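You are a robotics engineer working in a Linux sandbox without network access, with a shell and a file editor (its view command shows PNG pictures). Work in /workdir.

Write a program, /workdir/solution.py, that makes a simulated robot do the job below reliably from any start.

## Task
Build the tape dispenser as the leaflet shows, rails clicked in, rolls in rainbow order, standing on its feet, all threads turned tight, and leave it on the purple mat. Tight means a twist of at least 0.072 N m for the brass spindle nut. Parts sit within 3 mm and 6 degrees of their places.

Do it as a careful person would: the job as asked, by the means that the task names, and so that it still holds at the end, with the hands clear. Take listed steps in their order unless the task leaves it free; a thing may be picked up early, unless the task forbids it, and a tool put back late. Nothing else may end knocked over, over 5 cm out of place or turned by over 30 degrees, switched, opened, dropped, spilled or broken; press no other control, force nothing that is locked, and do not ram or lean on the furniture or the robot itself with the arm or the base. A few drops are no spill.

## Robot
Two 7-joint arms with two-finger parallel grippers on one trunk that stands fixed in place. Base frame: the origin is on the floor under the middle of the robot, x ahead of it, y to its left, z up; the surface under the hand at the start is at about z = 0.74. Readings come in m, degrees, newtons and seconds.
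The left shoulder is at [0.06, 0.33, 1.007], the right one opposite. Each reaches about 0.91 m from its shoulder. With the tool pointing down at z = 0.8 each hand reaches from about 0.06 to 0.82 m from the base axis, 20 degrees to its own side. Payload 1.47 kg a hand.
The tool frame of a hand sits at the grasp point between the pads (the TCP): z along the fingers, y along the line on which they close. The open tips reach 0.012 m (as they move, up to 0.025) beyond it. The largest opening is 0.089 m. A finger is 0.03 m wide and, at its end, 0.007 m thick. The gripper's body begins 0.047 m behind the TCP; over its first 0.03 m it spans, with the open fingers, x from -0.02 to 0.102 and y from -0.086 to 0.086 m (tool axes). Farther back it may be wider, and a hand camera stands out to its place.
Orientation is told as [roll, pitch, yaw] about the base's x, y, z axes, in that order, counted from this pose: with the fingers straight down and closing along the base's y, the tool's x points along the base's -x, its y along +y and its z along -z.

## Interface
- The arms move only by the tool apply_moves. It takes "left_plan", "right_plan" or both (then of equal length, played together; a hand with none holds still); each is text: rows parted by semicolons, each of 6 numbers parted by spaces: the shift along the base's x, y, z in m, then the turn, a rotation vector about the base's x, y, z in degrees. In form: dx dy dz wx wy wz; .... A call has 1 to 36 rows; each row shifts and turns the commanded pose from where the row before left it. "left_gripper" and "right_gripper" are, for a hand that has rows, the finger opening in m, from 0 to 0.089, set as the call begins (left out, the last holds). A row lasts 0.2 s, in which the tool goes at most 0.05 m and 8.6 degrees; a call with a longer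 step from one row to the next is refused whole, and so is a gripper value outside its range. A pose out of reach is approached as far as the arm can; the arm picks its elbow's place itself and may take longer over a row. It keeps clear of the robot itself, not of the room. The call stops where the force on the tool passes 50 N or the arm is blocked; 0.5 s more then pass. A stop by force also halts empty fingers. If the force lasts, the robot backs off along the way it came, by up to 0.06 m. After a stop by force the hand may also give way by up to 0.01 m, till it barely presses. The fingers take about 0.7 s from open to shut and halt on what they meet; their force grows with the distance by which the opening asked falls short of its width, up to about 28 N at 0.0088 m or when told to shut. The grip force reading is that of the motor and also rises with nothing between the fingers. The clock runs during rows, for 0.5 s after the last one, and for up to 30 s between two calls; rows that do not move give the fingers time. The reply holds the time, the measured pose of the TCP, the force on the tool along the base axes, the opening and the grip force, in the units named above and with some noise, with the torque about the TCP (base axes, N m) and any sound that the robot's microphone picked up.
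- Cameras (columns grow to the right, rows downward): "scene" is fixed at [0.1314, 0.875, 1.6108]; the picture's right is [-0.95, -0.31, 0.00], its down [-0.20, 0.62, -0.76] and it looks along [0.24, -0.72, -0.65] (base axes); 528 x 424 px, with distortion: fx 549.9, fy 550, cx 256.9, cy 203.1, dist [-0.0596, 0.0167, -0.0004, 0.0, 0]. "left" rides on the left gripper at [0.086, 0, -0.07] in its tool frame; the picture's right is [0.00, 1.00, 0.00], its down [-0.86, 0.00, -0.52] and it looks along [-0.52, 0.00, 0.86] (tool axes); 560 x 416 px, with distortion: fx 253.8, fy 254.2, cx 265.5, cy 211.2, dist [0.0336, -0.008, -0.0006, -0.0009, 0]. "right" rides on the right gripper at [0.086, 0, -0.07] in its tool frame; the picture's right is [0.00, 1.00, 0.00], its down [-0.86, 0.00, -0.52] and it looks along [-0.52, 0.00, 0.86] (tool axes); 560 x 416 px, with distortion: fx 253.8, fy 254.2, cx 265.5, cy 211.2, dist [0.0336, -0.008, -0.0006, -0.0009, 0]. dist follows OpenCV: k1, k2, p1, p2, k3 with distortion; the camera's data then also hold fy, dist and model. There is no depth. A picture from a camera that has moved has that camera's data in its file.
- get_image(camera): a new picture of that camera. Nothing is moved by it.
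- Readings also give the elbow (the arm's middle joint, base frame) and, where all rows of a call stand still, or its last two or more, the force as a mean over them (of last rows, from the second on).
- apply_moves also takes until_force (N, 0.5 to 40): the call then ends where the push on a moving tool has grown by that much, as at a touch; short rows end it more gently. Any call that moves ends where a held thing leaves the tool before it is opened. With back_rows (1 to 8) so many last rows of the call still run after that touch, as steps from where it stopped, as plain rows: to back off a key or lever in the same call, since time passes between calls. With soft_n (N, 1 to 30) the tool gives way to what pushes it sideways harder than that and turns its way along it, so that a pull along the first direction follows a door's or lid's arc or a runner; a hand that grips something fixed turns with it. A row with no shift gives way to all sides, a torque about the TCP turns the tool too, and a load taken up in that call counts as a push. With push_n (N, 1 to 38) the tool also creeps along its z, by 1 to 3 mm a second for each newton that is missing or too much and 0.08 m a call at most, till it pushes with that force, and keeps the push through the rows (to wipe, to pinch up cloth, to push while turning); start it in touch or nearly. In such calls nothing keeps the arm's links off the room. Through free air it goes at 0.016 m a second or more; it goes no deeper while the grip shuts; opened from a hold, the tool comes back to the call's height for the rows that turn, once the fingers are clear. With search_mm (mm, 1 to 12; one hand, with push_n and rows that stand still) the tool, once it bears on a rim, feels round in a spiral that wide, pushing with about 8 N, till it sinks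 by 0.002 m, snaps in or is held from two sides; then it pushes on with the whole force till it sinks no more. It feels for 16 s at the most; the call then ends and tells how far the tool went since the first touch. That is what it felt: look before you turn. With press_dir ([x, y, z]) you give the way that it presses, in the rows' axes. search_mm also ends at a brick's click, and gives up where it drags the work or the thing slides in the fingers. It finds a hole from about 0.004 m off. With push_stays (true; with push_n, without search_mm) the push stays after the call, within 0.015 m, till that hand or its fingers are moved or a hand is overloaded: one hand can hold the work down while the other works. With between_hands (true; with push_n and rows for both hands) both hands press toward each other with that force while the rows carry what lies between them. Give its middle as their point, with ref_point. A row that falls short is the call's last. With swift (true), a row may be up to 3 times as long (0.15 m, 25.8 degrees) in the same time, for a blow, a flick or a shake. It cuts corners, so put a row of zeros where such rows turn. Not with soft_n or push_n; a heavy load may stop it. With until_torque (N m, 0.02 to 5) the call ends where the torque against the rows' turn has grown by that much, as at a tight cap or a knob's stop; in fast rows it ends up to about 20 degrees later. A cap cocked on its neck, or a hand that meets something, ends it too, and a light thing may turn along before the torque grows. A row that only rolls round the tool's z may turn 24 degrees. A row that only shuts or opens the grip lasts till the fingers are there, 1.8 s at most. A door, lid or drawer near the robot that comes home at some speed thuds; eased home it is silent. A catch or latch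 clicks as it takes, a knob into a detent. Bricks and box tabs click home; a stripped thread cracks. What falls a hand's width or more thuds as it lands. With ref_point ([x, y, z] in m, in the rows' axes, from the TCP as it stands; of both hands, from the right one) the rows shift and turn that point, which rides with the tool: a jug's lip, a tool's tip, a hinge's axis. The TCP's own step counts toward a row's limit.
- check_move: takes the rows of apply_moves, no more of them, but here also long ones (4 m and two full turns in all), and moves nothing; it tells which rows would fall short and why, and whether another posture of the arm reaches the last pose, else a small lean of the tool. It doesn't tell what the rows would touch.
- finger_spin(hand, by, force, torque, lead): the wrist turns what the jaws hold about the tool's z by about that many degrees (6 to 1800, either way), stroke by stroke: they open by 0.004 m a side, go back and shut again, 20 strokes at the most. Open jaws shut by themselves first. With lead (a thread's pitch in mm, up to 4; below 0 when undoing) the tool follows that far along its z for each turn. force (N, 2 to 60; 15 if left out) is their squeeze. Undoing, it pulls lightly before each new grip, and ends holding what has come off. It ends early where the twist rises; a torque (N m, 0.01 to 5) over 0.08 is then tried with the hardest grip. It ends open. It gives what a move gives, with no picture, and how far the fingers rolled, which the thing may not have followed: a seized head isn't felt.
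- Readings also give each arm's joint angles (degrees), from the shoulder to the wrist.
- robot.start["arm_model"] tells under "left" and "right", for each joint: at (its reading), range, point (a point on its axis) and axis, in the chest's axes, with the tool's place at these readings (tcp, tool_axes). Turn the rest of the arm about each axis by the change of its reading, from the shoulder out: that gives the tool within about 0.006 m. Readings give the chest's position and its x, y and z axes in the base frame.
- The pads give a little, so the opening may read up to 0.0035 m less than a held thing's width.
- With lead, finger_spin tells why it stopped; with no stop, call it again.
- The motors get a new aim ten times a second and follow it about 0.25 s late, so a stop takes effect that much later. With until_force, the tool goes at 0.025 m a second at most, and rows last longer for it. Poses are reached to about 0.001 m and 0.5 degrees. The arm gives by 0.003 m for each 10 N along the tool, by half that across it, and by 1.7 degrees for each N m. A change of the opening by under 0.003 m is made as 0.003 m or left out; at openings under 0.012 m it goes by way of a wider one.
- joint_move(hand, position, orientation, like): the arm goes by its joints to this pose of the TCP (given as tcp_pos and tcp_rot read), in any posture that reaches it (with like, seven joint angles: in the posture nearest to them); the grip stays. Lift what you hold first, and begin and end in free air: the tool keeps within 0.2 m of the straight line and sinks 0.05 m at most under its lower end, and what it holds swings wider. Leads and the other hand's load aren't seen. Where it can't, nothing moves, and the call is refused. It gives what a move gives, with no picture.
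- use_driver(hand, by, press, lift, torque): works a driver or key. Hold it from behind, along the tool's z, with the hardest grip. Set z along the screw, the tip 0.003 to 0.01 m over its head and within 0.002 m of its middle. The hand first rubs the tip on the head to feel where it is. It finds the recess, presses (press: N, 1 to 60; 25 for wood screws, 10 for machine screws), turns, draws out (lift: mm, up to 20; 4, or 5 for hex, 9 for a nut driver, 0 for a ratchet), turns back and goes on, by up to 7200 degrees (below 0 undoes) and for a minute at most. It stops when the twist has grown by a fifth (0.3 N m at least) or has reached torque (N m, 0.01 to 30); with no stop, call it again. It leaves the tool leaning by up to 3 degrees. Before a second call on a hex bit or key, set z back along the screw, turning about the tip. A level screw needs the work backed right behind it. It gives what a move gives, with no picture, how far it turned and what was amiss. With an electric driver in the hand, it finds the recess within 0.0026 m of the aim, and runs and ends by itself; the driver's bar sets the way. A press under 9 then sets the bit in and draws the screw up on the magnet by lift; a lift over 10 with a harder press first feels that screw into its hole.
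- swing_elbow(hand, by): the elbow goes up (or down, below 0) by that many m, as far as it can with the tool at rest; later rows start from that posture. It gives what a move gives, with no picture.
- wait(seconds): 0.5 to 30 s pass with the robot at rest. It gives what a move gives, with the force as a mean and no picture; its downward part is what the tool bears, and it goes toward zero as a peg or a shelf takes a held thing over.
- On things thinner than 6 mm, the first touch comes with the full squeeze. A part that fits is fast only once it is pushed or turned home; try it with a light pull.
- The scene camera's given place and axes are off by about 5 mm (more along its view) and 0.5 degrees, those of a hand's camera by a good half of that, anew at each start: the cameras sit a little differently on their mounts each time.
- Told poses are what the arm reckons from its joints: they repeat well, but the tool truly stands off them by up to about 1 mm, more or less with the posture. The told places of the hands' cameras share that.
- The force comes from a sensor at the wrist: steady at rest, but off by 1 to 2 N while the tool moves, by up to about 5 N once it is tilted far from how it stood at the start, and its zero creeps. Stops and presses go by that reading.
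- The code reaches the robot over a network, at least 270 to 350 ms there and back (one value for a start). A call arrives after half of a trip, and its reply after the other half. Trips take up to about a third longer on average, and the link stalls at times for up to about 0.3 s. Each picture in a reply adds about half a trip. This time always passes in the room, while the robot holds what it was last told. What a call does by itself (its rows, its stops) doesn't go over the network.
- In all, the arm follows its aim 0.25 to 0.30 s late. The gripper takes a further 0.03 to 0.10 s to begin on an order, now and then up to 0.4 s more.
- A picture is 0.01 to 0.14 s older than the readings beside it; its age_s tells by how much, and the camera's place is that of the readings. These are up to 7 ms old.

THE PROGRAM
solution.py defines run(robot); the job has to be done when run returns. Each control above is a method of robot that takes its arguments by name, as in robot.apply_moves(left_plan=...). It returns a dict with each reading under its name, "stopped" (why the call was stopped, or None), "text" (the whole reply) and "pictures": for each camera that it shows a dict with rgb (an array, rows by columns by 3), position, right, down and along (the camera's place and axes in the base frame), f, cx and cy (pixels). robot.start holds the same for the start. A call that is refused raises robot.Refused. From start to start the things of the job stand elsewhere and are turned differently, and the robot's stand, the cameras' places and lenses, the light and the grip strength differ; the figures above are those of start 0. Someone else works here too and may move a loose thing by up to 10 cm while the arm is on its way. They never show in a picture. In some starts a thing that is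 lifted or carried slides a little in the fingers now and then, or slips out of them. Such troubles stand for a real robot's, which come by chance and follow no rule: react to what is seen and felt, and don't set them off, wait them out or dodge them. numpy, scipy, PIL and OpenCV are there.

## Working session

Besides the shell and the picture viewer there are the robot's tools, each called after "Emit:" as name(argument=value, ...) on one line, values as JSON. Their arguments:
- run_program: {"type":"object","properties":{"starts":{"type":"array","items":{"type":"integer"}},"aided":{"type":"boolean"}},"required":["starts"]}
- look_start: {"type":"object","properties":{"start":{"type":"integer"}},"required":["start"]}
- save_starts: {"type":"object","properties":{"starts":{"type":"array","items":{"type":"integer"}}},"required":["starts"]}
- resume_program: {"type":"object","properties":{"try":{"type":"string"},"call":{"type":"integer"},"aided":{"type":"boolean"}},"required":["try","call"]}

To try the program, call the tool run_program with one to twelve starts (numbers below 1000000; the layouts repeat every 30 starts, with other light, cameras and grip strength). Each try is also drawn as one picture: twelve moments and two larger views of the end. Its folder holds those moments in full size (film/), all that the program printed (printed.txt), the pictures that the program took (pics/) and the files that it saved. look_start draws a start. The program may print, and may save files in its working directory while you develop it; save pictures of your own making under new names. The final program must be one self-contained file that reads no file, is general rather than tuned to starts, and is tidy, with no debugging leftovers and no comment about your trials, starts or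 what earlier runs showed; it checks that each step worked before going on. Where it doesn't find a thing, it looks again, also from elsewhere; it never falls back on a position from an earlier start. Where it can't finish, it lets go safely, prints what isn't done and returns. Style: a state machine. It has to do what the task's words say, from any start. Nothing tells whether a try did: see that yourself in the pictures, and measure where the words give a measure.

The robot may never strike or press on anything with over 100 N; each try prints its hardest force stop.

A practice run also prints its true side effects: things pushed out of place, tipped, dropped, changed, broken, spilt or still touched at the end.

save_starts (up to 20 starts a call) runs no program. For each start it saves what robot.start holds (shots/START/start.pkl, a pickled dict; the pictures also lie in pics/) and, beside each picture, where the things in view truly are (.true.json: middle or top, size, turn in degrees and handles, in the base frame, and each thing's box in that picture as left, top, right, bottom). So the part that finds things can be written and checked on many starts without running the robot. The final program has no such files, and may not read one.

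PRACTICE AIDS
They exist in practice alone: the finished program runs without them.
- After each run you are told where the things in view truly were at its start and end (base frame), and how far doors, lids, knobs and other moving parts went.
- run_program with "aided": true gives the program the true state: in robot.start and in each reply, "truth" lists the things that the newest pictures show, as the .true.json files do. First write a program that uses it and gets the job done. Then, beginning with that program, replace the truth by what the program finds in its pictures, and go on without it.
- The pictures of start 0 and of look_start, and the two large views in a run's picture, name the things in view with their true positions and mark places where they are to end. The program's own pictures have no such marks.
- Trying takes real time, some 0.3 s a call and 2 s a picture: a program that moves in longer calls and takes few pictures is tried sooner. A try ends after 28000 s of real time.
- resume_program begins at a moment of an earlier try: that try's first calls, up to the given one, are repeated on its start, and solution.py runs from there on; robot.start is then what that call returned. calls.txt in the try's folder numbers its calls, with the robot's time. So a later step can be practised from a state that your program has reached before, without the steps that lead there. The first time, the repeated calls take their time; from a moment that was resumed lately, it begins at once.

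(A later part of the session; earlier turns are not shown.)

```bash
cd /workdir && cat src/c_vision.py src/d_search.py
```

```text
# ------------------------------------------------------------------------------- vision

MAT_COLOUR = vec(0.78, 0.70, 0.84)
PALM = box((-0.03, 0.036), (-0.04, 0.04), (-0.066, -0.060))


class View:
    """One picture of a hand's camera, which sits at mount in the frame of the tool."""

    def __init__(self, picture, tool, opening, mount):
        self.tool, self.opening, self.mount = tool, opening, mount
        self.focal = vec(picture["f"], picture.get("fy", picture["f"]))
        self.centre = vec(picture["cx"], picture["cy"])
        self.dist = np.array(picture.get("dist", np.zeros(5)), float)
        rgb = picture["rgb"].astype(np.float32) / 255
        self.size = vec(rgb.shape[1], rgb.shape[0])
        self.light = rgb ** 2.2
        smooth = cv2.GaussianBlur(rgb, (0, 0), 0.8)
        r, g, b = cv2.split(smooth)
        lilac = (b > 1.02 * g) & (b < 1.4 * g) & (r > 0.97 * g) & (r < 1.3 * g) & (g > 0.3) & (b < 0.99)
        lilac[int(0.9 * len(lilac)):] = False
        mat = np.median(smooth[lilac], 0) if lilac.mean() > 0.02 else MAT_COLOUR
        balanced = (smooth * MAT_COLOUR / mat).astype(np.float32)
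        self.hue, self.saturation, self.value = cv2.split(cv2.cvtColor(balanced, cv2.COLOR_RGB2HSV))
        self.lilac = balanced @ vec(0.5, -1, 0.5) / (self.value + 0.05)
        self.glare = (r > 0.93) & (g > 0.93)
        self.masks = {}
        self.free = self.unhidden(sum(fingers(opening), []))

    @property
    def camera(self):
        return self.tool @ self.mount

    def covered(self, solids):
        """The pixels that these solids cover, with a margin."""
        hidden = np.zeros(self.hue.shape, np.uint8)
        for solid in solids:
            cv2.fillConvexPoly(hidden, cv2.convexHull(self.project(solid.vertices).round().astype(np.int32)), 1)
        return cv2.dilate(hidden, np.ones((7, 7))) > 0

    def unhidden(self, solids):
        """The pixels that neither these solids of the tool nor the gripper's body cover."""
        hidden = self.covered(placed(solids + [PALM], self.tool))
        hidden[:4] = hidden[:, :4] = hidden[:, -4:] = hidden[int(0.92 * len(hidden)):] = True
        return ~hidden

    def without(self, solids):
        """The same view with the pixels left out that these solids cover."""
        view = copy.copy(self)
        view.free = self.free & ~self.covered(solids)
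        return view

    def project(self, points, camera=None):
        camera = camera or self.camera
        c = (points - camera.p) @ camera.R
        depth = np.maximum(c[..., 2], 1e-3)
        x, y = np.clip(c[..., 0] / depth, -1.8, 1.8), np.clip(c[..., 1] / depth, -1.8, 1.8)
        k1, k2, p1, p2, k3 = self.dist
        r2 = x * x + y * y
        gain = 1 + r2 * (k1 + r2 * (k2 + r2 * k3))
        u = x * gain + 2 * p1 * x * y + p2 * (r2 + 2 * x * x)
        v = y * gain + p1 * (r2 + 2 * y * y) + 2 * p2 * x * y
        return np.stack([u, v], -1) * self.focal + self.centre

    def on_level(self, pixels, z):
        """Where the rays of these pixels meet the height z."""
        K = np.array([[self.focal[0], 0, self.centre[0]], [0, self.focal[1], self.centre[1]], [0, 0, 1]])
        xy = cv2.undistortPoints(np.asarray(pixels, float).reshape(-1, 1, 2), K, self.dist).reshape(-1, 2)
        camera = self.camera
        rays = np.c_[xy, np.ones(len(xy))] @ camera.R.T
        return camera.p + rays * ((z - camera.p[2]) / np.minimum(rays[:, 2], -1e-3))[:, None]

    def at(self, image, pixels):
        index = np.clip(np.round(pixels), 0, self.size - 1).astype(int)
        return image[index[..., 1], index[..., 0]]

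    def mask(self, colour):
        if colour not in self.masks:
            hue, saturation, value = self.hue, self.saturation, self.value
            if colour == "dark":
                mask = (value < 0.42) & (saturation * value < 0.09) & ((value < 0.28) | (self.lilac < 0.07))
            elif colour == "steel":
                mask = (self.lilac < 0.06) & (saturation < 0.15) & (value > 0.2)
            elif colour == "mat":
                mask = (np.abs(wrap(hue - 280)) < 50) & (saturation < 0.28) & (saturation > 0.06) & (value > 0.3)
            else:
                middle, half_width, least = COLOURS[colour]
                mask = (np.abs(wrap(hue - middle)) < half_width) & (saturation > least) & (value > 0.1)
                mask &= saturation * value > (0.12 if colour in RAINBOW else 0.05)
                if colour == "brass":
                    mask |= (self.glare | (np.abs(hue - 52) < 18) & (value > 0.8)) & (self.lilac < 0.02)
            self.masks[colour] = mask.astype(np.float32)
        return self.masks[colour]

    def mat_area(self):
        """The pixels within the mat's outline."""
        if "area" not in self.masks:
            mat = cv2.morphologyEx((self.mask("mat") * self.free).astype(np.uint8), cv2.MORPH_OPEN, np.ones((9, 9)))
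            _, labels, stats, _ = cv2.connectedComponentsWithStats(mat)
            sizes = stats[:, cv2.CC_STAT_AREA] * (np.arange(len(stats)) > 0)
            points = cv2.findNonZero((sizes[labels] > max(0.2 * sizes.max(), 2000)).astype(np.uint8))
            self.masks["area"] = np.zeros_like(mat)
            if points is not None:
                cv2.fillConvexPoly(self.masks["area"], cv2.convexHull(points), 1)
        return self.masks["area"]

    def share(self, colour, points):
        """The share of these points, among those in sight, that show the colour (None: unseen)."""
        pixels = self.project(points)
        seen = self.at(self.free, pixels)
        return float(self.at(self.mask(colour), pixels)[seen].mean()) if seen.mean() > 0.3 else None

    def outline(self, shape, pose, around=(), free=None):
        """Points on the shape's visible outline: in its frame, as pixels, their normals, colours."""
        camera, found = self.camera, []
        eye = pose.inverse()(camera.p)
        for solid in shape:
            local = (camera.inverse() @ pose)(solid.vertices)
            if local[:, 2].min() < 0.015 or (solid.flat and not self.faces(solid, eye)):
                continue
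            first = cv2.convexHull((1000 * local[:, :2] / local[:, 2:]).astype(np.float32), returnPoints=False)[:, 0]
            second = np.roll(first, -1)
            pixels = self.project(pose(solid.vertices))
            sides = pixels[second] - pixels[first]
            ends = np.r_[0, np.cumsum(norm(sides))]
            along = np.arange(1.0, ends[-1], max(2.0, ends[-1] / 150))
            i = np.searchsorted(ends, along) - 1
            part = ((along - ends[i]) / norm(sides)[i])[:, None]
            points = solid.vertices[first[i]] * (1 - part) + solid.vertices[second[i]] * part
            pixels = self.project(pose(points))
            keep = self.at(self.free if free is None else free, pixels)
            for other in shape:
                if other is not solid and not other.flat:
                    met, enter = other.crossing(eye, points)
                    alike = other.colour == solid.colour
                    keep &= ~(met & (alike | (enter < 0.998)))
            for other in around:
                if not other.flat:
                    met, enter = other.crossing(camera.p, pose(points))
                    keep &= ~(met & (enter < 0.998))
            normals = unit(sides[i]) @ [[0, -1], [1, 0]]
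            found.append((points[keep], pixels[keep], normals[keep], np.full(keep.sum(), str(solid.colour), "U8")))
        return [np.concatenate(column) for column in zip(*found)] if found else [np.zeros((0, 3))] * 4

    @staticmethod
    def faces(mark, eye):
        """Whether a flat mark, whose corners run anticlockwise, is seen from its front."""
        a, b, c = mark.vertices[:3]
        return np.cross(b - a, c - b) @ (eye - a) > 0

    def edges(self, pixels, normals, colours, reach):
        """The likeliest edge along each normal: its distance in pixels and its strength."""
        step = 0.25 if reach < 4 else 0.5
        t = np.arange(-reach - 4, reach + 4.01, step)
        sideways = normals @ [[0, 1], [-1, 0]]
        grid = pixels[:, None] + normals[:, None] * t[None, :, None]

        def profile(image, offset=0.0):
            at = (grid + offset * sideways[:, None]).astype(np.float32)
            return cv2.remap(image, at[..., 0], at[..., 1], cv2.INTER_LINEAR, borderMode=cv2.BORDER_REPLICATE)

        light = sum(profile(self.light, offset) for offset in (-1, 0, 1)) / 3
        change = gaussian_filter1d(light, 0.7 / step, axis=1, order=1) / step
        level = gaussian_filter1d(light, 2.5 / step, axis=1) + 0.004
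        shade = (change * unit(level)).sum(2)
        size = norm(change - 0.5 * shade[..., None] * unit(level))
        size = np.where((colours == "hole")[:, None], np.maximum(0.5 * shade, 0), size)
        peak = (size >= np.roll(size, 1, 1)) & (size > np.roll(size, -1, 1)) & (np.abs(t) <= reach)
        strength = size / norm(level) ** 0.55
        merit = np.minimum(strength, 0.08) * peak * np.exp(-0.5 * (t / reach) ** 2)
        merit[np.isin(colours, ("wood", "dark"))[:, None] & (change[..., 2] < 0.15 * norm(change))] *= 0.1
        for colour in set(colours) - {"None", "hole"}:
            rows, shift = colours == colour, int((3.5 if colour == "wood" else 2.5) / step)
            inside = gaussian_filter1d(profile(self.mask(colour))[rows], 1 / step, axis=1)
            merit[rows] *= 0.2 + np.clip(np.roll(inside, shift, 1) - np.roll(inside, -shift, 1), 0, 1)
        rows, best = np.arange(len(pixels)), np.clip(merit.argmax(1), 1, len(t) - 2)
        a, b, c = (size[rows, best + k] for k in (-1, 0, 1))
        fine = np.clip((a - c) / (2 * (a - 2 * b + c) - 1e-12), -1, 1)
        return t[best] + step * fine, np.where(merit[rows, best] > 0, strength[rows, best], 0)


def spread(shift, tilt=0.0, yaw=0.0, height=None):
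    """How far a fit may move a thing from its guess: x, y, z and turns about them."""
    return vec(shift, shift, shift if height is None else height, tilt, tilt, yaw)


ON_MAT = spread(0.02, yaw=20, height=0.0)
FIXED = spread(0.0)
MOUNT_SPREAD = spread(0.008, 0.3, 0.3)


class Match:
    """A fitted pose. support is the share of its visible outline that lies on edges."""

    def __init__(self, pose, support, count):
        self.pose, self.support, self.count = pose, support, count

    def good(self, support=0.6, count=25):
        return self.support >= support and self.count >= count


def fit(views, shape, guess, freedom, reaches=(8, 5, 3, 2, 1.5), around=(), axes=np.eye(3), pivot=(0, 0, 0)):
    """Fit a shape's outline to the edges in the views. freedom counts in axes, about the shape's pivot."""
    pivot = guess(pivot)

    def pose_of(x):
        return guess.turned(axes @ (x[3:] * freedom[3:]), pivot).shifted(axes @ (x[:3] * freedom[:3]))

    def trace(x):
        return [(view,) + tuple(view.outline(shape, pose_of(x), around)) for view in views]

    x, support, count = settle(trace, lambda x, view, points: view.project(pose_of(x)(points)), freedom > 0, reaches)
    return Match(pose_of(x), support, count)


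def settle(trace, project, active, reaches):
    """Move the unknowns x, each of prior spread 1, until the traced outlines lie on edges."""
    x, support, count = np.zeros(len(active)), 0.0, 0
    steps = np.eye(len(x))[active] * 1e-3
    for reach in reaches:
        errors, slopes, strengths = [], [], []
        for view, points, pixels, normals, colours in trace(x):
            if len(points):
                distance, strength = view.edges(pixels, normals, colours, reach)
                errors.append(distance)
                strengths.append(strength)
                moves = [((project(x + s, view, points) - pixels) * normals).sum(1) / 1e-3 for s in steps]
                slopes.append(np.array(moves).reshape(len(steps), len(points)).T)
        if not errors:
            return x, 0.0, 0
        error, J, strength = np.concatenate(errors), np.vstack(slopes), np.concatenate(strengths)
        trust, move = np.clip(strength / 0.025, 0, 1) ** 2, np.zeros(len(steps))
        for width in np.geomspace(reach, max(reach / 5, 0.35), 6):
            weight = trust / (1 + ((error - J @ move) / width) ** 2) ** 2 / max(width, 1.0) ** 2
            move = np.linalg.solve((J.T * weight) @ J + np.eye(len(steps)), J.T @ (weight * error) - x[active])
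        x[active] += move
        support, count = float(np.mean((np.abs(error - J @ move) < 0.8) & (strength > 0.008))), len(error)
    return x, support, count


def calibrate(views, shape=None, guess=None):
    """Find where the views' camera sits on the tool: from the fingers and, if given, a thing on the mat."""
    mount = views[0].mount
    freedom = np.r_[MOUNT_SPREAD, FIXED if shape is None else spread(0.01, yaw=5, height=0.003)]

    def mount_of(x):
        return mount @ Pose(x[:3] * freedom[:3], turn(x[3:6] * freedom[3:6]))

    def pose_of(x):
        return guess.turned(x[9:] * freedom[9:]).shifted(x[6:9] * freedom[6:9])

    def trace(x):
        traces = []
        for view in views:
            view.mount = mount_of(x)
            blades, links = fingers(view.opening)
            points, *rest = view.outline(blades, view.tool, free=view.unhidden(links))
            traces.append((view, np.c_[view.tool(points), np.zeros(len(points))], *rest))
            if shape is not None:
                points, *rest = view.outline(shape, pose_of(x))
                traces.append((view, np.c_[points, np.ones(len(points))], *rest))
        return traces

    def project(x, view, points):
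        world = pose_of(x)(points[:, :3]) if points[0, 3] else points[:, :3]
        return view.project(world, view.tool @ mount_of(x))

    reaches = (24, 16, 10, 6, 4, 2.5, 1.5, 1.5) if shape is None else (4, 2.5, 1.5, 1.5)
    x, support, count = settle(trace, project, freedom > 0, reaches)
    for view in views:
        view.mount = mount_of(x)
        view.free = view.unhidden(sum(fingers(view.opening), []))
    return Match(mount_of(x), support, count), None if shape is None else pose_of(x)

# ------------------------------------------------------------------------------- search


def template(view, shape, pose, colour):
    """Weights that favour the colour inside the shape and none around it, and their corner pixel."""
    hulls = [(s, cv2.convexHull(view.project(pose(s.vertices)).astype(np.float32))[:, 0]) for s in shape]
    corners = np.vstack([hull for _, hull in hulls])
    low = np.floor(corners.min(0)).astype(int) - 6
    width, height = np.minimum(np.ceil(corners.max(0)).astype(int) + 7 - low, 700)
    whole, coloured = np.zeros((2, height, width), np.uint8)
    for solid, hull in hulls:
        polygon = np.round((hull - low) * 16).astype(np.int32)
        cv2.fillConvexPoly(whole, polygon, 1, shift=4)
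        cv2.fillConvexPoly(coloured, polygon, int(solid.colour == colour), shift=4)
    coloured = cv2.erode(coloured, np.ones((3, 3)))
    rim = cv2.dilate(whole, np.ones((11, 11))) - cv2.dilate(whole, np.ones((3, 3)))
    return (coloured / max(coloured.sum(), 1) - rim / max(rim.sum(), 1)).astype(np.float32), low


def likeness(view, shape, pose, colour, roam=0):
    """How well the colour fills the shape (1 at best) if it may roam by so many pixels, and its shift."""
    weights, low = template(view, shape, pose, colour)
    size = np.array(weights.shape[::-1]) + 2 * roam
    evidence = ((view.mask(colour) - 0.5) * view.free).astype(np.float32)
    window = cv2.warpAffine(evidence, np.c_[np.eye(2), roam - low], tuple(int(n) for n in size))
    _, best, _, place = cv2.minMaxLoc(cv2.matchTemplate(window, weights, cv2.TM_CCORR))
    return best, np.array(place) - roam


def blobs(view, colour):
    """The middles, in pixels, of the patches of a colour on and at the mat."""
    mask = cv2.morphologyEx((view.mask(colour) * view.free * view.mat_area()).astype(np.uint8), cv2.MORPH_OPEN,
                            np.ones((2, 2)))
    _, _, stats, middles = cv2.connectedComponentsWithStats(mask)
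    order = np.argsort(-stats[1:, cv2.CC_STAT_AREA])[:10] + 1
    return [middles[i] for i in order if stats[i, cv2.CC_STAT_AREA] >= 25]


def search(view, shape, colour, rests, allowed=lambda pose: True):
    """Find a shape that lies on the mat in one of the rest poses. Gives a Match or None."""
    middle = np.mean([solid.vertices.mean(0) for solid in shape if solid.colour == colour][:2], 0)
    guesses = []
    for blob in blobs(view, colour):
        tried = []
        for rest in rests:
            level = MAT_TOP + rest(middle)[2]
            start = view.on_level(blob, level)[0]
            pose = rest.shifted(start - rest(middle))
            score, shift = likeness(view, shape, pose, colour, roam=24)
            tried.append((score, pose.shifted(view.on_level(blob + shift, level)[0] - start)))
        guesses += sorted(tried, key=lambda guess: -guess[0])[:2]
    best, best_score = None, 0.0
    for score, pose in sorted(guesses, key=lambda guess: -guess[0])[:6]:
        if score > 0.4 and allowed(pose):
            match = fit([view], shape, pose, ON_MAT)
            score = likeness(view, shape, match.pose, colour)[0]
            if score > 0.65 and match.good(0.6, 15) and score + match.support > best_score:
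                best, best_score = match, score + match.support
                best.score = score
    return best


def yaws(step, span=360):
    return [Pose(R=turn(EZ * yaw)) for yaw in range(0, span, step)]
```

```bash
cd /workdir && cat src/e_arm.py src/f_parts.py src/g_table.py
```

```text
# --------------------------------------------------------------------------------- arms

CAMERA_MOUNT = Pose((0.086, 0, -0.07), turn(EY * -31.1) @ turn(EZ * 90))


class Setback(Exception):
    """A step did not work and has to be tried again."""


class Kinematics:
    """One arm's chain of joints, from the model that the robot tells."""

    def __init__(self, model, chest):
        self.at, self.limits = np.array(model["at"]), np.array(model["range"])
        self.points, self.axes = chest(model["point"]), unit(np.array(model["axis"])) @ chest.R.T
        self.tool = chest @ Pose(model["tcp"], Rotation.from_matrix(np.array(model["tool_axes"]).T).as_matrix())
        self.shoulder = self.points[0]
        self.sense = np.sign(self.axes[0, 2])

    def forward(self, angles):
        link, points, axes = Pose(), [], []
        for axis, point, change in zip(self.axes, self.points, angles - self.at):
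            points.append(link(point))
            axes.append(link.R @ axis)
            link = link @ Pose().turned(axis * change, point)
        return link @ self.tool, np.array(points), np.array(axes)

    def heading(self, pose):
        return bearing(pose.p - self.shoulder)

    def approach(self, angles, pose):
        """Move all joints but the third toward a pose. Gives the angles and whether they got there."""
        angles, free = angles.copy(), [0, 1, 3, 4, 5, 6]
        for _ in range(25):
            tool, points, axes = self.forward(angles)
            error = np.r_[pose.p - tool.p, 0.3 * np.radians(rotvec_of(pose.R @ tool.R.T))]
            if norm(error) < 5e-4:
                return angles, True
            J = np.hstack([np.cross(axes, tool.p - points), 0.3 * axes])[free].T
            step = np.degrees(np.linalg.solve(J.T @ J + 1e-4 * np.eye(6), J.T @ error))
            angles[free] += step * min(1.0, 25 / np.abs(step).max())
        return angles, False

    def solve(self, pose):
        """Joint angles for a pose with the elbow straight up, or None where that is not easy to reach."""
        heading, swing = self.heading(pose), swing_of(pose.R)
        angles = vec(self.sense * heading, 10, 0, 120, 0, 50, -self.sense * wrap(side_of(pose.R) - heading))
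        wrist = pose.backed(0.25).p
        for share in np.linspace(1, 0, 1 + int(norm(swing) // 15))[:-1]:
            angles, _ = self.approach(angles, pose.turned(-swing * share, (pose.p + wrist) / 2))
        angles, there = self.approach(angles, pose)
        inside = (angles > self.limits[:, 0] + 12) & (angles < self.limits[:, 1] - 12)
        high = self.forward(angles)[1][5, 2] > MAT_TOP + 0.09
        return angles if there and inside.all() and high and angles[3] > 48 else None


class Link:
    """The line to the robot. It keeps the latest readings and the sounds heard."""

    def __init__(self, robot):
        self.robot, self.readings, self.sounds = robot, robot.start, ""

    def call(self, control, **arguments):
        try:
            self.readings = getattr(self.robot, control)(**arguments)
        except self.robot.Refused as refusal:
            raise Setback(f"the robot refused a move: {refusal}")
        self.sounds += " ".join(line for line in self.readings["text"].splitlines() if line.startswith("heard"))
        return self.readings["stopped"]


class Arm:
    """One arm. target is its commanded pose; load is the part that it holds, at grip in the tool's frame."""

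    def __init__(self, link, hand):
        self.link, self.hand, start = link, hand, link.robot.start
        chest = Pose(start["chest position"], np.array(start["chest axes"]).T)
        self.kinematics = Kinematics(start["arm_model"][hand], chest)
        self.rest = Pose(self.kinematics.shoulder * (1, 1.4, 0) + (0.27, 0, 1.0), tool_axes(0))
        self.mount, self.tuned = CAMERA_MOUNT, False
        self.load = self.grip = None
        self.bracing = False
        self.target = self.pose

    def reading(self, name):
        return np.array(self.link.readings[f"{self.hand}_{name}"])

    @property
    def pose(self):
        return Pose(self.reading("tcp_pos"),
                    Rotation.from_euler("xyz", self.reading("tcp_rot"), degrees=True).as_matrix() @ TOOL_DOWN)

    @property
    def width(self):
        return float(self.reading("width"))

    @property
    def held(self):
        """Where the load is."""
        return self.pose @ self.grip

    def solids(self, opening=0.0):
        """The gripper and its load, in the tool's frame."""
        return gripper(round(max(self.width, opening), 3)) + (placed(self.load.shape, self.grip) if self.load else [])

    def side(self, pose):
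        """On which side of the arm's heading the camera is at this pose of the tool."""
        return wrap(side_of(pose.R) - self.kinematics.heading(pose))

    def reaches(self, *poses):
        return all(self.kinematics.solve(pose) is not None for pose in poses)

    def distance(self, point):
        return norm((point - self.kinematics.shoulder)[:2])

    def view(self, picture):
        return View(picture, self.pose, self.width, self.mount)

    def look(self):
        return self.view(self.link.robot.get_image(camera=self.hand)["pictures"][self.hand])

    def play(self, poses, opening=None, **options):
        """Command one row for each pose. Gives why the rows were stopped, or None."""
        if opening is not None:
            options[f"{self.hand}_gripper"] = float(opening)
        for first in range(0, len(poses), 36):
            chain = [self.target] + poses[first:first + 36]
            rows = [np.r_[b.p - a.p, rotvec_of(b.R @ a.R.T)] for a, b in zip(chain, chain[1:])]
            plan = ";".join(" ".join(f"{value:.6f}" for value in row) for row in rows)
            stopped = self.link.call("apply_moves", **{f"{self.hand}_plan": plan}, **options)
            self.target = chain[-1]
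            if stopped:
                way, off = unit(chain[-1].p - chain[0].p), self.pose.p - chain[-1].p
                on_line = norm(off - way * (way @ off)) < 0.003 and "measured one" not in stopped
                on_line &= norm(rotvec_of(self.pose.R @ chain[-1].R.T)) < 1.5
                self.target = chain[-1].shifted(way * (way @ off)) if on_line else self.pose
            self.check_load(stopped)
            if stopped:
                return stopped
        return None

    def check_load(self, stopped):
        if self.load and self.width < self.load.width - 0.004:
            part, self.load = self.load, None
            part.lose(self.pose @ self.grip)
            raise Setback(f"the {part.name} slipped out of the fingers")

    def go(self, *goals, step=0.03, opening=None, still=1, **options):
        """Go straight through the goals, by at most step in a row."""
        poses = [self.target]
        for goal in goals:
            last = poses[-1]
            shift, rotation = goal.p - last.p, rotvec_of(goal.R @ last.R.T)
            count = int(max(np.ceil(norm(shift) / step - 1e-3), np.ceil(norm(rotation) / 8.3 - 1e-3)))
            poses += [last.turned(rotation * t).shifted(shift * t) for t in np.linspace(0, 1, count + 1)[1:]]
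        return self.play(poses[1:] + poses[-1:] * still, opening, **options)

    def feel(self, goal, force, step=0.002):
        """Go slowly to the goal. Tells whether the tool met something on the way."""
        return self.go(goal, step=step, still=0, until_force=force) is not None

    def aim(self, goal, point):
        """Bring a point that rides with the tool closely to where the goal puts it."""
        self.go(goal, step=0.015)
        for _ in range(2):
            miss = (goal(point) - self.pose(point)) * (1, 1, 0)
            if norm(miss) > 0.0008:
                self.target = self.target.shifted(-0.6 * miss)
                self.go(goal)

    def screw(self, angle, step, sink=0.0, pivot=None, **options):
        """Turn about the plumb line through the pivot, clockwise from above, and sink meanwhile."""
        shares = np.linspace(0, 1, int(np.ceil(abs(angle) / step)) + 1)[1:]
        return self.play([self.target.turned(-EZ * angle * t, pivot).raised(-sink * t) for t in shares], **options)

    def set_jaws(self, opening):
        self.play([self.target] * 4, opening)

    def jump(self, pose):
        """Go by the joints, which also brings the elbow up."""
        angles = Rotation.from_matrix(pose.R @ TOOL_DOWN).as_euler("xyz", degrees=True)
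        self.link.call("joint_move", hand=self.hand, position=pose.p.tolist(), orientation=angles.tolist(),
                       like=self.kinematics.solve(pose).tolist())
        self.target = pose

    def line(self, goal, step):
        """Poses from here to the goal, rolling the way that keeps the wrist within its range."""
        ends = []
        for pose in (self.target, goal):
            heading = self.kinematics.heading(pose)
            ends.append(np.r_[pose.p, swing_of(pose.R), heading + wrap(side_of(pose.R) - heading)])
        change = ends[1] - ends[0]
        count = int(max(1, np.ceil(norm(change[:3]) / step), np.ceil(norm(change[3:]) / 8)))
        return [Pose(v[:3], turn(v[3:6]) @ tool_axes(v[6])) for v in np.linspace(*ends, count + 1)]
# -------------------------------------------------------------------------------- parts


def pinch(point, side, lean, width, beyond):
    """The tool's pose that has the point between the fingers, their tips so far beyond it and off the mat."""
    R = tool_axes(side, lean)
    pose = Pose(point - (tip_reach(width) - beyond) * R[:, 2], R)
    return pose.raised(max(0.0, MAT_TOP + 0.002 - lowest(fingers(width)[0], pose)))


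class Part:
    """A thing of the kit. pose is None while it is lost; seat is where it belongs on the frame."""

    rests = (Pose(),)   # the ways in which it can lie on the mat
    spins = (0,)        # the turns about its own axis with which it fits its seat
    width = 0.0         # how thick it is between the fingers
    play = 0.014        # how much wider than that the jaws open
    pivot = vec(0, 0, 0.008)   # where the fingers hold it
    slack = vec(0.002, 0.0003, 0.002, 0.3, 3, 0)   # how far it may sit otherwise in them, in the tool's axes
    entry = SPINDLE_TOP        # the height on the frame at which it begins to mate
    standoff = 0.015           # how far it is held aside to leave the view of its seat free

    def __init__(self, name, shape, colour, seat=None):
        self.name, self.colour, self.seat = name, colour, seat
        self.shape, self.points = shape, cloud(shape)
        self.pose = self.last_seen = None

    def lose(self, near=None):
        self.pose, self.last_seen = None, near or self.pose or self.last_seen


class Round(Part):
    """A roll or the nut."""

    spins = range(0, 360, 10)

    def __init__(self, name, shape, colour, seat=None):
        super().__init__(name, shape, colour, seat)
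        self.width = round(2 * self.points[:, 0].max(), 3)

    def grasps(self):
        return [pinch(self.pose(self.pivot), side, 0, self.width, 0.0055) for side in range(0, 360, 15)]


class Plate(Part):
    rests, width, play, standoff = yaws(20), HEAD_EDGE - FOOT_EDGE, 0.016, 0.045
    pivot = vec(0, (HEAD_EDGE + FOOT_EDGE) / 2, 0.008)
    slack = vec(0.002, 0.001, 0.002, 0.5, 3, 1)

    def grasps(self):
        return [pinch(self.pose(self.pivot), self.pose.yaw + side, 0, self.width, 0.006) for side in (0, 180)]


class Rail(Part):
    spins, width, play, entry, standoff = range(0, 360, 10), 0.012, 0.018, PLATE_THICK, 0.0
    pivot = vec(0, 0, 0.111)
    slack = vec(0.001, 0.0003, 0.0005, 0.3, 1, 0)

    def grasps(self):
        return [pinch(self.pose(self.pivot), side, 0, self.width, 0.026) for side in range(0, 360, 15)]


class Block(Part):
    rests = yaws(20, 180)


class Frame(Part):
    """The frame with all that has been fitted to it."""

    rests, play = yaws(20), 0.022
    slack = vec(0.002, 0.0003, 0.003, 0.3, 3, 5)

    def __init__(self):
        super().__init__("frame", FRAME, "wood")
        self.firm, self.loose, self.fitted = FRAME, [], []
        self.width, self.pivot, self.sides = 0.023, vec(0, 0, 0.095), range(0, 360, 15)

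    def attach(self, part):
        """Take a fitted part into the frame's shape. It may cover what the frame was lifted by."""
        solids = placed(part.shape, part.seat)
        self.fitted.append(part)
        self.shape, self.points = self.shape + solids, np.vstack([self.points, part.seat(part.points)])
        if part.colour in RAINBOW:
            self.loose = self.loose + solids
        else:
            self.firm = self.firm + solids
        if isinstance(part, Plate):
            self.width, self.pivot, self.sides = part.width, part.seat(part.pivot), (0, 180)
        elif part.colour in RAINBOW and part.seat.p[2] > 0.065:
            self.width, self.pivot = 0.010, vec(0, 0, 0.126)

    def grasps(self):
        return [pinch(self.pose(self.pivot), self.pose.yaw + side, 0, self.width, 0.006) for side in self.sides]

    @staticmethod
    def rails_grasp(pose):
        """The grasp of both rails from the side that ends on top, with the camera below."""
        return pinch(pose((0, RAIL_HOLES[0][1], 0.086)), pose.yaw + 90, -67, RAILS_WIDTH, 0.0045)

    @staticmethod
    def tipping(pose):
        """The poses by which it is turned onto its feet on the spot, just above the mat."""
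        poses = [pose.turned(pose.R[:, 0] * angle, pose((0, 0, 0.07))) for angle in np.linspace(0, 90, 19)]
        return [step.raised(MAT_TOP + 0.004 - step(FOOTPRINT)[:, 2].min()) for step in poses]
# ---------------------------------------------------------------------------- the table


class Table:
    """What is known of the mat and of the things on it."""

    def __init__(self):
        self.frame = Frame()
        self.block = Block("rail block", BLOCK, "wood")
        self.rails = [Rail(f"{name} rail", RAIL, None, Pose(hole + EZ * RAIL_SEAT))
                      for name, hole in zip(("first", "second"), RAIL_HOLES)]
        self.rolls = [Round(f"{colour} roll", ROLLS[colour], colour, Pose((0, 0, PLATE_THICK + i * ROLL_HEIGHT)))
                      for i, colour in enumerate(RAINBOW)]
        self.plate = Plate("end plate", END_PLATE, "wood", Pose((0, 0, SPINDLE_SHOULDER)))
        self.nut = Round("nut", NUT, "brass", Pose((0, 0, SPINDLE_SHOULDER + PLATE_THICK)))
        self.spare = Round("black roll", ROLLS["dark"], "dark")
        self.to_fit = self.rails + self.rolls + [self.plate, self.nut]
        self.racked = dict(zip(self.rails, (RAIL_PITCH / 2, -RAIL_PITCH / 2)))
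        self.mat = np.zeros((0, 2), np.float32)

    @property
    def parts(self):
        return [self.frame, self.block] + self.to_fit + [self.spare]

    def attach(self, part):
        self.to_fit.remove(part)
        self.frame.attach(part)

    def obstacles(self, *but):
        """Points on all known things but these, and on a wall that stands for what is behind the mat."""
        clouds = [part.pose(part.points) for part in self.parts if part.pose and part not in but]
        y, z = np.mgrid[-0.7:0.5:0.015, MAT_TOP:1.02:0.015].reshape(2, -1)
        far = self.mat[:, 0].max() if len(self.mat) else 1.0
        return np.vstack(clouds + [np.c_[far + 0.02 + 0.35 * (z - MAT_TOP), y, z]])

    def note_mat(self, view):
        pixels = cv2.findNonZero(view.mat_area())
        if pixels is not None:
            corners = view.on_level(cv2.convexHull(pixels), MAT_TOP)[:, :2].astype(np.float32)
            self.mat = cv2.convexHull(np.vstack([self.mat, corners]))[:, 0]

    def inside_mat(self, point):
        """How far a point lies within the mat's edge."""
        return cv2.pointPolygonTest(self.mat, (float(point[0]), float(point[1])), True)

    def clear_view(self, view, part):
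        """The view without the tall things that stand between the camera and the part."""
        tall = [other for other in [self.frame] + list(self.racked) if other.pose and other is not part]
        return view.without(sum((placed(other.shape, other.pose) for other in tall), []))

    def place(self, part, pose):
        if part is self.block:
            before = part.pose or part.last_seen
            pose = pose.turned(EZ * 180) if before and abs(wrap(pose.yaw - before.yaw)) > 90 else pose
            for rail, offset in self.racked.items():
                rail.pose = pose @ Pose((0, offset, RAIL_SEAT))
        part.pose = pose

    def measure(self, views, part):
        """Measure a part anew that is about where it was. Tells whether it is there."""
        if part is self.frame:
            match = fit(views, part.firm, part.pose, ON_MAT, around=placed(part.loose, part.pose))
            there = match.good(0.7, 40)
        else:
            views = [self.clear_view(view, part) for view in views]
            match = fit(views, part.shape, part.pose, ON_MAT)
            there = match.good(0.6, 15) and likeness(views[0], part.shape, match.pose, part.colour)[0] > 0.55
        if there:
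            self.place(part, match.pose)
        return there

    def spot(self, view, part):
        """Look for a part all over a view. Tells whether it was found."""
        others = [other.pose.p for other in self.parts if other is not part and other.pose
                  and other.colour in ("wood", "yellow") and part.colour in ("wood", "orange", "brass")]
        match = search(view, part.shape, part.colour, part.rests,
                       lambda pose: all(norm((pose.p - p)[:2]) > 0.025 for p in others))
        if match:
            self.place(part, match.pose)
        return match is not None

    def follow(self, view, part):
        """Measure a part, or find it where it has gone. It counts as lost if neither works."""
        part = self.block if part in self.racked else part
        if not (self.measure([view], part) or self.spot(view, part)):
            part.lose()
            raise Setback(f"the {part.name} is not where it was")

    def refresh(self, view, *but):
        """Notice which of the things in plain view have gone, and look for all that are lost."""
        for part in self.parts:
            if part.colour and part not in but:
                clear = self.clear_view(view, part)
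                if part.pose and clear.at(clear.free, clear.project(part.pose(part.points))).mean() > 0.9:
                    if likeness(clear, part.shape, part.pose, part.colour, roam=8)[0] < 0.35:
                        part.lose()
                if part.pose is None:
                    self.spot(view, part)
```

```bash
cd /workdir && cat src/h_hands.py src/i_steps.py
```

```text
# ------------------------------------------------------------------------ the two hands

TRAVEL_GAP = 0.015
CARRY_HEIGHT, EMPTY_HEIGHT = MAT_TOP + 0.018, MAT_TOP + 0.155


class Hands:
    """Moving about, looking, taking and putting down."""

    def __init__(self, robot, table):
        self.link, self.table = Link(robot), table
        self.left, self.right = self.arms = [Arm(self.link, hand) for hand in ("left", "right")]

    def other(self, arm):
        return self.left if arm is self.right else self.right

    def obstacles(self, arm, *but):
        other, points = self.other(arm), self.table.obstacles(arm.load, *but)
        return np.vstack([points, other.pose(cloud(other.solids(), 0.01))]) if other.bracing else points

    def route(self, arm, goal, opening=None):
        """Go to the goal: with an empty hand high up, with a load no higher than it takes."""
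        solids, obstacles = arm.solids(opening or 0.0), self.obstacles(arm)
        step, floor = (0.025, CARRY_HEIGHT) if arm.load else (0.035, EMPTY_HEIGHT)
        line, heights = arm.line(goal, step), []
        for pose in line:
            lift = max(0.0, floor - lowest(solids, pose))
            while clearance(solids, pose.raised(lift), obstacles) < TRAVEL_GAP:
                lift += 0.005
            heights.append(pose.p[2] + lift)
        apart = np.abs(np.arange(len(line))[:, None] - np.arange(len(line)))
        heights = (np.array(heights) - step * np.maximum(apart - 1, 0)).max(1)
        path = [pose.raised(height - pose.p[2]) for pose, height in zip(line, heights)]
        stopped = arm.go(*path, goal, step=1.42 * step, opening=opening, still=2)
        if not stopped and 0.0025 < norm(arm.pose.p - goal.p) < 0.02:
            arm.target = arm.pose
            stopped = arm.go(goal)
        if stopped or norm(arm.pose.p - goal.p) > 0.004:
            arm.target = arm.pose
            raise Setback(f"the {arm.hand} hand did not get through")

    def park(self, arm):
        if norm(arm.pose.p - arm.rest.p) > 0.02:
            self.route(arm, arm.rest)

    def travel(self, arm, goal, opening=None):
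        """Go to the goal once the other hand has made way."""
        if not self.other(arm).bracing:
            self.park(self.other(arm))
        self.route(arm, goal, opening)

    def withdraw(self, arm):
        """Let go of what is not the load, and back out of the work."""
        arm.target, arm.bracing = arm.pose, False
        if not arm.load:
            if arm.reading("grip_force") > 5 and arm.width > 0.002:
                arm.set_jaws(min(arm.width + 0.012, FULL_OPEN))
            if lowest(arm.solids(), arm.pose) < EMPTY_HEIGHT - 0.01:
                arm.go(arm.target.backed(0.06), step=0.015)

    def unblocked(self, arm, view):
        """The view without the hand's load and without the other hand."""
        other, hidden = self.other(arm), placed(arm.load.shape, arm.held) if arm.load else []
        return view.without(hidden + (placed(other.solids(), other.pose) if other.bracing else []))

    def look(self, arm):
        return self.unblocked(arm, arm.look())

    def easiest(self, arm, poses, costs, solids, obstacles):
        """The number of the pose that is in reach, keeps clear of things and costs least, or None."""
        gaps = np.array([min(clearance(solids, pose, obstacles), 0.01) for pose in poses])
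        for index in np.argsort(np.array(costs) - 8000 * gaps):
            pose = poses[index]
            if gaps[index] > 0.001 and arm.reaches(pose, pose.raised(max(0.03, EMPTY_HEIGHT + 0.026 - pose.p[2]))):
                return index
        return None

    def choose_grasp(self, arm, part, side):
        """The number of the part's best grasp, with the camera toward that side of the arm's heading."""
        poses = part.grasps()
        costs = [abs(arm.side(pose) - side) for pose in poses]
        return self.easiest(arm, poses, costs, gripper(part.width + part.play), self.obstacles(arm, part))

    def reach_for(self, arm, part, side):
        """Bring the open hand over a part, following it if it has been moved. Gives the grasp."""
        for _ in range(4):
            index, planned = self.choose_grasp(arm, part, side), part.pose
            if index is None:
                raise Setback(f"there is no way to take hold of the {part.name}")
            grasp = part.grasps()[index]
            high = grasp.raised(max(0.04, EMPTY_HEIGHT + 0.028 - grasp.p[2]))
            self.travel(arm, high, part.width + part.play)
            view = self.look(arm)
            self.table.follow(view, part)
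            self.table.refresh(view, part)
            if high.p[2] - grasp.p[2] > 0.1 and norm(part.pose.p - planned.p) < 0.008:
                arm.go(part.grasps()[index].raised(0.035), step=0.045, still=2)
                self.table.follow(self.look(arm), part)
            if norm(part.pose.p - planned.p) < 0.008 and abs(wrap(part.pose.yaw - planned.yaw)) < 30:
                return part.grasps()[index]
        raise Setback(f"the {part.name} does not keep still")

    def close_on(self, arm, grasp, width, name):
        """Feel the last of the way to a grasp, and shut the fingers on something of that width."""
        arm.go(grasp.backed(min(0.035, norm(arm.target.p - grasp.p))), still=0)
        if arm.feel(grasp, 8, step=0.005):
            raise Setback(f"the fingers met something at the {name}")
        arm.set_jaws(0.0)
        if abs(arm.width - width) > 0.003:
            raise Setback(f"the {name} is not between the fingers")

    def take(self, arm, part, side=0.0):
        self.close_on(arm, self.reach_for(arm, part, side), part.width, part.name)
        self.table.racked.pop(part, None)
        arm.load, grip = part, arm.pose.inverse() @ part.pose
        arm.grip = grip.shifted(-EY * grip(part.pivot)[1])
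        arm.go(arm.target.raised(0.01), step=0.005, still=0)

    def gauge(self, arm, view):
        """Measure how the load sits in the fingers."""
        part = arm.load
        match = fit([view], part.shape, view.tool @ arm.grip, part.slack, axes=view.tool.R, pivot=part.pivot)
        if not match.good(0.55, 20):
            raise Setback(f"the {part.name} cannot be made out in the fingers")
        arm.grip = view.tool.inverse() @ match.pose

    def let_go(self, arm, opening):
        part, arm.load = arm.load, None
        part.pose = arm.held
        arm.set_jaws(opening)

    def put_down(self, arm, place):
        """Carry the load to a place on the mat, feel for the mat and let go."""
        part = arm.load
        self.travel(arm, place.raised(CARRY_HEIGHT - MAT_TOP) @ arm.grip.inverse())
        self.gauge(arm, arm.look())
        arm.go(place.raised(0.006) @ arm.grip.inverse(), step=0.006, still=0)
        arm.feel(place.raised(-0.004) @ arm.grip.inverse(), 4, step=0.0015)
        self.let_go(arm, part.width + part.play)
        part.pose = Pose((*part.pose.p[:2], place.p[2]), place.R)

    def tune_camera(self, arm):
        """Refine where the camera sits on the hand from two opposite views of the frame."""
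        frame, views = self.table.frame, []
        for side in (-90, 90):
            self.travel(arm, Pose(frame.pose((0, 0, 0.185)), tool_axes(arm.kinematics.heading(frame.pose) + side)),
                        FULL_OPEN)
            views.append(self.look(arm).without(placed(frame.loose, frame.pose)))
            self.table.follow(views[-1], frame)
        match, pose = calibrate(views, frame.firm, frame.pose)
        if not match.good(0.7, 200):
            raise Setback(f"the {arm.hand} camera's pictures of the frame do not agree")
        arm.mount, arm.tuned, frame.pose = match.pose, True, pose
# -------------------------------------------------------------------- the state machine

LOOKOUTS = ((0.50, 0.12, 0), (0.50, -0.30, 0), (0.42, -0.52, 0), (0.42, 0.33, 0), (0.56, -0.08, 0), (0.36, -0.08, 0),
            (0.45, 0.20, 90), (0.45, -0.15, -90), (0.45, -0.45, -90))
NEAR_MISSES = [vec(0, 0, 0)] + [turn(EZ * angle) @ EX * 0.0015 for angle in (0, 180, 90, 270)]
NUT_TORQUE = 0.13
STROKE = 270
MAX_SETBACKS = 5


class State(enum.Enum):
    WAKE, SURVEY, MOVE_FRAME, FETCH, FIT, BRACE, TIGHTEN, STAND, INSPECT, RECOVER, GIVE_UP, END = range(12)


class Builder:
    """Each state is a method of the same name, which gives the next state or raises a Setback."""

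    def __init__(self, robot):
        self.table = Table()
        self.hands = Hands(robot, self.table)
        self.link, self.frame = self.hands.link, self.table.frame
        self.left, self.right = self.hands.arms
        self.tight = False

    def run(self, state=State.WAKE):
        setbacks = {}
        while state is not State.END:
            try:
                state = getattr(self, state.name.lower())()
            except Setback as setback:
                print(f"Setback: {setback}.")
                stage = (len(self.table.to_fit), self.tight)
                setbacks[stage] = setbacks.get(stage, 0) + 1
                state = State.RECOVER if setbacks[stage] < MAX_SETBACKS else State.GIVE_UP

    def next_state(self):
        """The first thing that is still to do."""
        table = self.table
        if not all(part.pose for part in [self.frame, table.block] + table.to_fit[:1]):
            return State.SURVEY
        if any(arm.load for arm in self.hands.arms):
            return State.MOVE_FRAME if self.right.load is self.frame else State.FIT
        if table.plate in table.to_fit:
            return State.FETCH if self.workable(self.frame.pose) else State.MOVE_FRAME
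        if self.frame.pose.axis[2] < 0.5:
            return State.INSPECT
        if not self.left.bracing:
            return State.BRACE
        return State.FETCH if table.to_fit else State.STAND if self.tight else State.TIGHTEN

    # Looking around

    def wake(self):
        for arm in self.hands.arms:
            arm.mount = calibrate([arm.view(self.link.robot.start["pictures"][arm.hand])])[0].pose
        for arm in self.hands.arms:
            arm.jump(arm.rest.raised(0.03))
            arm.go(arm.rest)
        return State.SURVEY

    def survey(self):
        table = self.table
        lost = [part for part in table.parts if part.pose is None and part.last_seen]
        for x, y, side in [(*part.last_seen.p[:2], 0) for part in lost[:1]] + list(LOOKOUTS):
            arms = [arm for arm in self.hands.arms if not arm.bracing]
            arm = min(arms, key=lambda arm: arm.distance(vec(x, y, 0)) + 0.2 * bool(arm.load))
            lookout = Pose((x, y, 1.02), tool_axes(side, 17))
            if arm.reaches(lookout):
                self.hands.travel(arm, lookout, None if arm.load else FULL_OPEN)
                view = self.hands.look(arm)
                table.note_mat(view)
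                table.refresh(view, self.left.load, self.right.load)
                if all(part.pose for part in table.parts):
                    break
        for part in [self.frame, table.block] + table.to_fit[:1]:
            if part.pose is None:
                raise Setback(f"the {part.name} is nowhere to be seen")
        return self.next_state()

    # Where the frame stands

    def workable(self, pose, margin=0.0):
        """Whether the right hand can build on a frame that stands so, and the left one can tip it."""
        table, grasp, path = self.table, self.frame.rails_grasp(pose), self.frame.tipping(pose)
        obstacles = table.obstacles(self.frame, *table.to_fit)
        tools = [grasp.backed(0.08), grasp.backed(0.04), grasp] + [step @ pose.inverse() @ grasp for step in path[6::6]]
        return (0.28 < self.right.distance(pose.p) < 0.65 - margin and self.left.distance(pose.p) < 0.64 - margin
                and min(table.inside_mat(point) for point in path[-1](FOOTPRINT)) > 0.01 + margin
                and min(clearance(ENVELOPE, step, obstacles) for step in path[::6]) > 0.01 + margin
                and min(clearance(gripper(FULL_OPEN), tool, obstacles) for tool in tools) > 0.008 + margin
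                and self.left.reaches(*tools))

    def work_place(self):
        """A workable place for the frame: near where it is, in easy reach and with room around it."""
        tree, rated = cKDTree(self.table.obstacles(self.frame)[:, :2]), []
        for x, y in np.mgrid[0.2:0.7:0.01, -0.35:0.35:0.01].reshape(2, -1).T:
            point = vec(x, y, MAT_TOP)
            room, far = tree.query((x, y))[0], np.array([arm.distance(point) for arm in self.hands.arms])
            if room > 0.06 and self.table.inside_mat(point) > 0.06:
                cost = norm(point - self.frame.pose.p) + 10 * np.maximum(np.abs(far - 0.47) - 0.11, 0).sum()
                rated.append((cost + 20 * max(0.11 - room, 0), x, y))
        for _, x, y in sorted(rated)[:300]:
            place = Pose((x, y, MAT_TOP))
            for off in (20, 5, 35):
                turned = place.turned(EZ * (self.left.kinematics.heading(place) + off))
                if self.workable(turned, 0.015):
                    return turned
        raise Setback("there is no free place for the frame")

    def move_frame(self):
        place = self.work_place()
        if not self.right.load:
            self.hands.take(self.right, self.frame, wrap(self.frame.pose.yaw - place.yaw) / 2)
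        self.hands.put_down(self.right, place)
        return self.next_state()

    # Fitting the parts

    def fetch(self):
        part = self.table.to_fit[0]
        arms = self.hands.arms if part in self.table.rolls else [self.right]
        arm = min(arms, key=lambda arm: max(arm.distance(part.pose.p), arm.distance(self.frame.pose.p))
                  + 0.04 * (norm(arm.pose.p - arm.rest.p) < 0.02))
        if not arm.tuned:
            self.hands.tune_camera(arm)
        self.hands.take(arm, part, self.fitting_side(arm, part))
        return State.FIT

    def fitting_side(self, arm, part):
        """The side of its heading on which the arm best has its camera to fit a part."""
        pose, heading = self.frame.pose, arm.kinematics.heading(self.frame.pose)
        if part in self.table.rails:
            return wrap(pose.yaw + bearing(part.seat.p) - heading)
        return wrap(pose.yaw + 180 - heading, 360 if part is self.table.nut else 180)

    def fit(self):
        arm = self.left if self.left.load else self.right
        part = arm.load
        over, self.link.sounds = self.present(arm, part), ""
        if part in self.table.rails:
            self.fit_rail(arm, part, over)
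        elif part in self.table.rolls:
            self.fit_roll(arm, part, over)
        elif part is self.table.plate:
            self.fit_plate(arm, part, over)
        else:
            self.fit_nut(arm, part, over)
        print(f"The {part.name} is on.")
        return self.next_state()

    def present(self, arm, part):
        """Carry the load over its seat and measure it and the frame. Gives the tool's pose by the part's height."""
        def over(height, spin):
            return self.frame.pose @ Pose((*part.seat.p[:2], height), turn(EZ * spin)) @ arm.grip.inverse()

        side = self.fitting_side(arm, part)
        poses = [over(max(part.seat.p[2], min(part.entry, 0.08)), spin) for spin in part.spins]
        costs = [abs(arm.side(pose) - side) for pose in poses]
        index = self.hands.easiest(arm, poses, costs, fingers(part.width + 0.008)[0], self.hands.obstacles(arm))
        if index is None:
            raise Setback(f"there is no way to bring the {part.name} to its seat")
        for _ in range(3):
            planned, hover = self.frame.pose, over(part.entry + 0.016, part.spins[index])
            self.hands.travel(arm, hover.shifted(-part.standoff * turn(EZ * side_of(hover.R)) @ EX))
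            view = arm.look()
            self.hands.gauge(arm, view)
            self.table.follow(self.hands.unblocked(arm, view), self.frame)
            if norm(self.frame.pose.p - planned.p) < 0.008:
                arm.go(over(part.entry + 0.008, part.spins[index]), step=0.02, still=0)
                return functools.partial(over, spin=part.spins[index])
        raise Setback("the frame does not keep still")

    def insert(self, arm, over, start, goal, within, force, step):
        """Feel the load down from one height toward another until it gets below a third."""
        for offset in NEAR_MISSES:
            arm.aim(over(start).shifted(offset), arm.grip.p)
            arm.feel(over(goal).shifted(offset), force, step)
            if arm.held.p[2] - MAT_TOP < within:
                return
            arm.go(over(start).shifted(offset), step=0.005, still=0)
        raise Setback(f"the {arm.load.name} does not go on")

    def press(self, arm, travel):
        """Press down step by step until something snaps. The fingers may sink by so much at most."""
        touch = arm.target
        for depth in np.arange(0.006, 0.03, 0.002):
            arm.go(touch.raised(-depth), step=0.002)
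            sunk = touch.p[2] - arm.pose.p[2]
            if "snap" in self.link.sounds or sunk > travel or arm.reading("wrist_force")[2] > 38:
                break
        arm.go(touch.raised(-sunk), step=0.004, still=0)
        return "snap" in self.link.sounds

    def fit_rail(self, arm, rail, over):
        self.insert(arm, over, rail.entry + 0.003, RAIL_SEAT - 0.001, 0.009, 8, 0.0015)
        snapped = self.press(arm, 0.004)
        self.hands.let_go(arm, 0.02)
        if not snapped:
            arm.go(Pose((*arm.target.p[:2], MAT_TOP + SPINDLE_SHOULDER + 0.003 + tip_reach(0.008)), arm.target.R))
            arm.set_jaws(0.0)
            snapped = self.press(arm, 0.007)
            arm.set_jaws(0.02)
        if not snapped:
            raise Setback(f"the {rail.name} does not click in")
        self.table.attach(rail)

    def fit_roll(self, arm, roll, over):
        deepest = SPINDLE_TOP - 0.043 - (over(0).p[2] - MAT_TOP)
        self.insert(arm, over, SPINDLE_TOP - 0.015, max(roll.seat.p[2] + 0.001, deepest), 0.112, 5, 0.004)
        self.hands.let_go(arm, roll.width + 0.008)
        self.confirm(arm, roll)

    def fit_plate(self, arm, plate, over):
        self.insert(arm, over, SPINDLE_TOP - 0.006, SPINDLE_SHOULDER - 0.003, 0.123, 5, 0.0015)
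        self.hands.let_go(arm, plate.width + plate.play)
        self.confirm(arm, plate)

    def confirm(self, arm, part):
        """Rise and see that the part has stayed on its seat."""
        arm.go(arm.target.raised(EMPTY_HEIGHT + 0.04 - arm.target.p[2]), still=2)
        view, seat = self.hands.look(arm), self.frame.pose @ part.seat
        if likeness(view.without(placed(self.frame.firm[-9:], self.frame.pose)), part.shape, seat, part.colour, roam=6)[0] < -1:
            part.lose(seat)
            raise Setback(f"the {part.name} is not on its seat")
        self.table.attach(part)
        self.table.follow(view, self.frame)

    # The nut

    def brace(self):
        """Hold the frame by both rails, so that it does not turn with the nut."""
        arm, frame = self.left, self.frame
        self.hands.travel(arm, frame.rails_grasp(frame.pose).backed(0.08), FULL_OPEN)
        self.table.follow(self.hands.look(arm), frame)
        arm.go(frame.rails_grasp(frame.pose).backed(0.035), step=0.02, still=2)
        self.table.follow(self.hands.look(arm), frame)
        self.hands.close_on(arm, frame.rails_grasp(frame.pose), RAILS_WIDTH, "pair of rails")
        arm.bracing = True
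        return self.next_state()

    def fit_nut(self, arm, nut, over):
        self.insert(arm, over, SPINDLE_TOP + 0.003, SPINDLE_TOP - 0.007, SPINDLE_TOP - 0.0015, 3, 0.001)
        arm.screw(arm.side(arm.target) - STROKE / 2, 8, 0.001, arm.held.p)
        arm.screw(STROKE, 8, 0.001, arm.held.p)
        if not arm.feel(arm.target.raised(0.006), 4, step=0.001):
            raise Setback("the nut has not caught the thread")
        self.hands.let_go(arm, 0.032)
        self.table.attach(nut)

    def regrip(self, arm):
        """Turn the open hand back, and take the nut anew."""
        nut = self.table.nut
        top = self.frame.pose(nut.seat.p + EZ * (0.003 + tip_reach(nut.width)))
        arm.go(Pose(top, tool_axes(side_of(arm.target.R))), opening=0.032, still=3)
        arm.screw(arm.side(arm.target) - STROKE / 2, 23.5)
        arm.set_jaws(0.0)
        if abs(arm.width - nut.width) > 0.003:
            raise Setback("the nut is not between the fingers")

    def tighten(self):
        arm = self.right
        for _ in range(14):
            self.regrip(arm)
            idle = arm.reading("torque")[2]
            if arm.screw(STROKE, 5, NUT_PITCH * STROKE / 360, until_torque=0.06) and self.twist(arm, idle):
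                self.tight = True
                self.hands.withdraw(arm)
                print("The nut is tight.")
                return self.next_state()
        raise Setback("the nut does not get tight")

    def twist(self, arm, idle):
        """Turn on by degrees. Tells whether the nut bears the wanted torque at rest."""
        for _ in range(20):
            arm.play([arm.target.turned(-EZ)] * 4)
            if arm.reading("torque")[2] - idle >= NUT_TORQUE:
                return True
        return False

    # Onto its feet

    def stand(self):
        arm, frame = self.left, self.frame
        self.hands.park(self.right)
        arm.load, arm.grip, arm.bracing, frame.width = frame, arm.pose.inverse() @ frame.pose, False, RAILS_WIDTH
        path = [step @ arm.grip.inverse() for step in frame.tipping(frame.pose)]
        if arm.go(*path, step=0.02):
            raise Setback("the dispenser met something as it was turned")
        arm.feel(path[-1].raised(-0.009), 4, step=0.0015)
        self.hands.let_go(arm, FULL_OPEN)
        self.hands.withdraw(arm)
        return State.INSPECT

    def inspect(self):
        self.hands.look(self.left)
        self.hands.travel(self.left, Pose(self.frame.pose((0, 0, 0.07)) + EZ * 0.17, tool_axes(0)))
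        self.hands.look(self.left)
        for arm in self.hands.arms:
            self.hands.park(arm)
        return State.END

    def recover(self):
        for arm in (self.right, self.left):
            self.hands.withdraw(arm)
        return self.next_state()

    def give_up(self):
        return State.END


def run(robot):
    Builder(robot).run()
```

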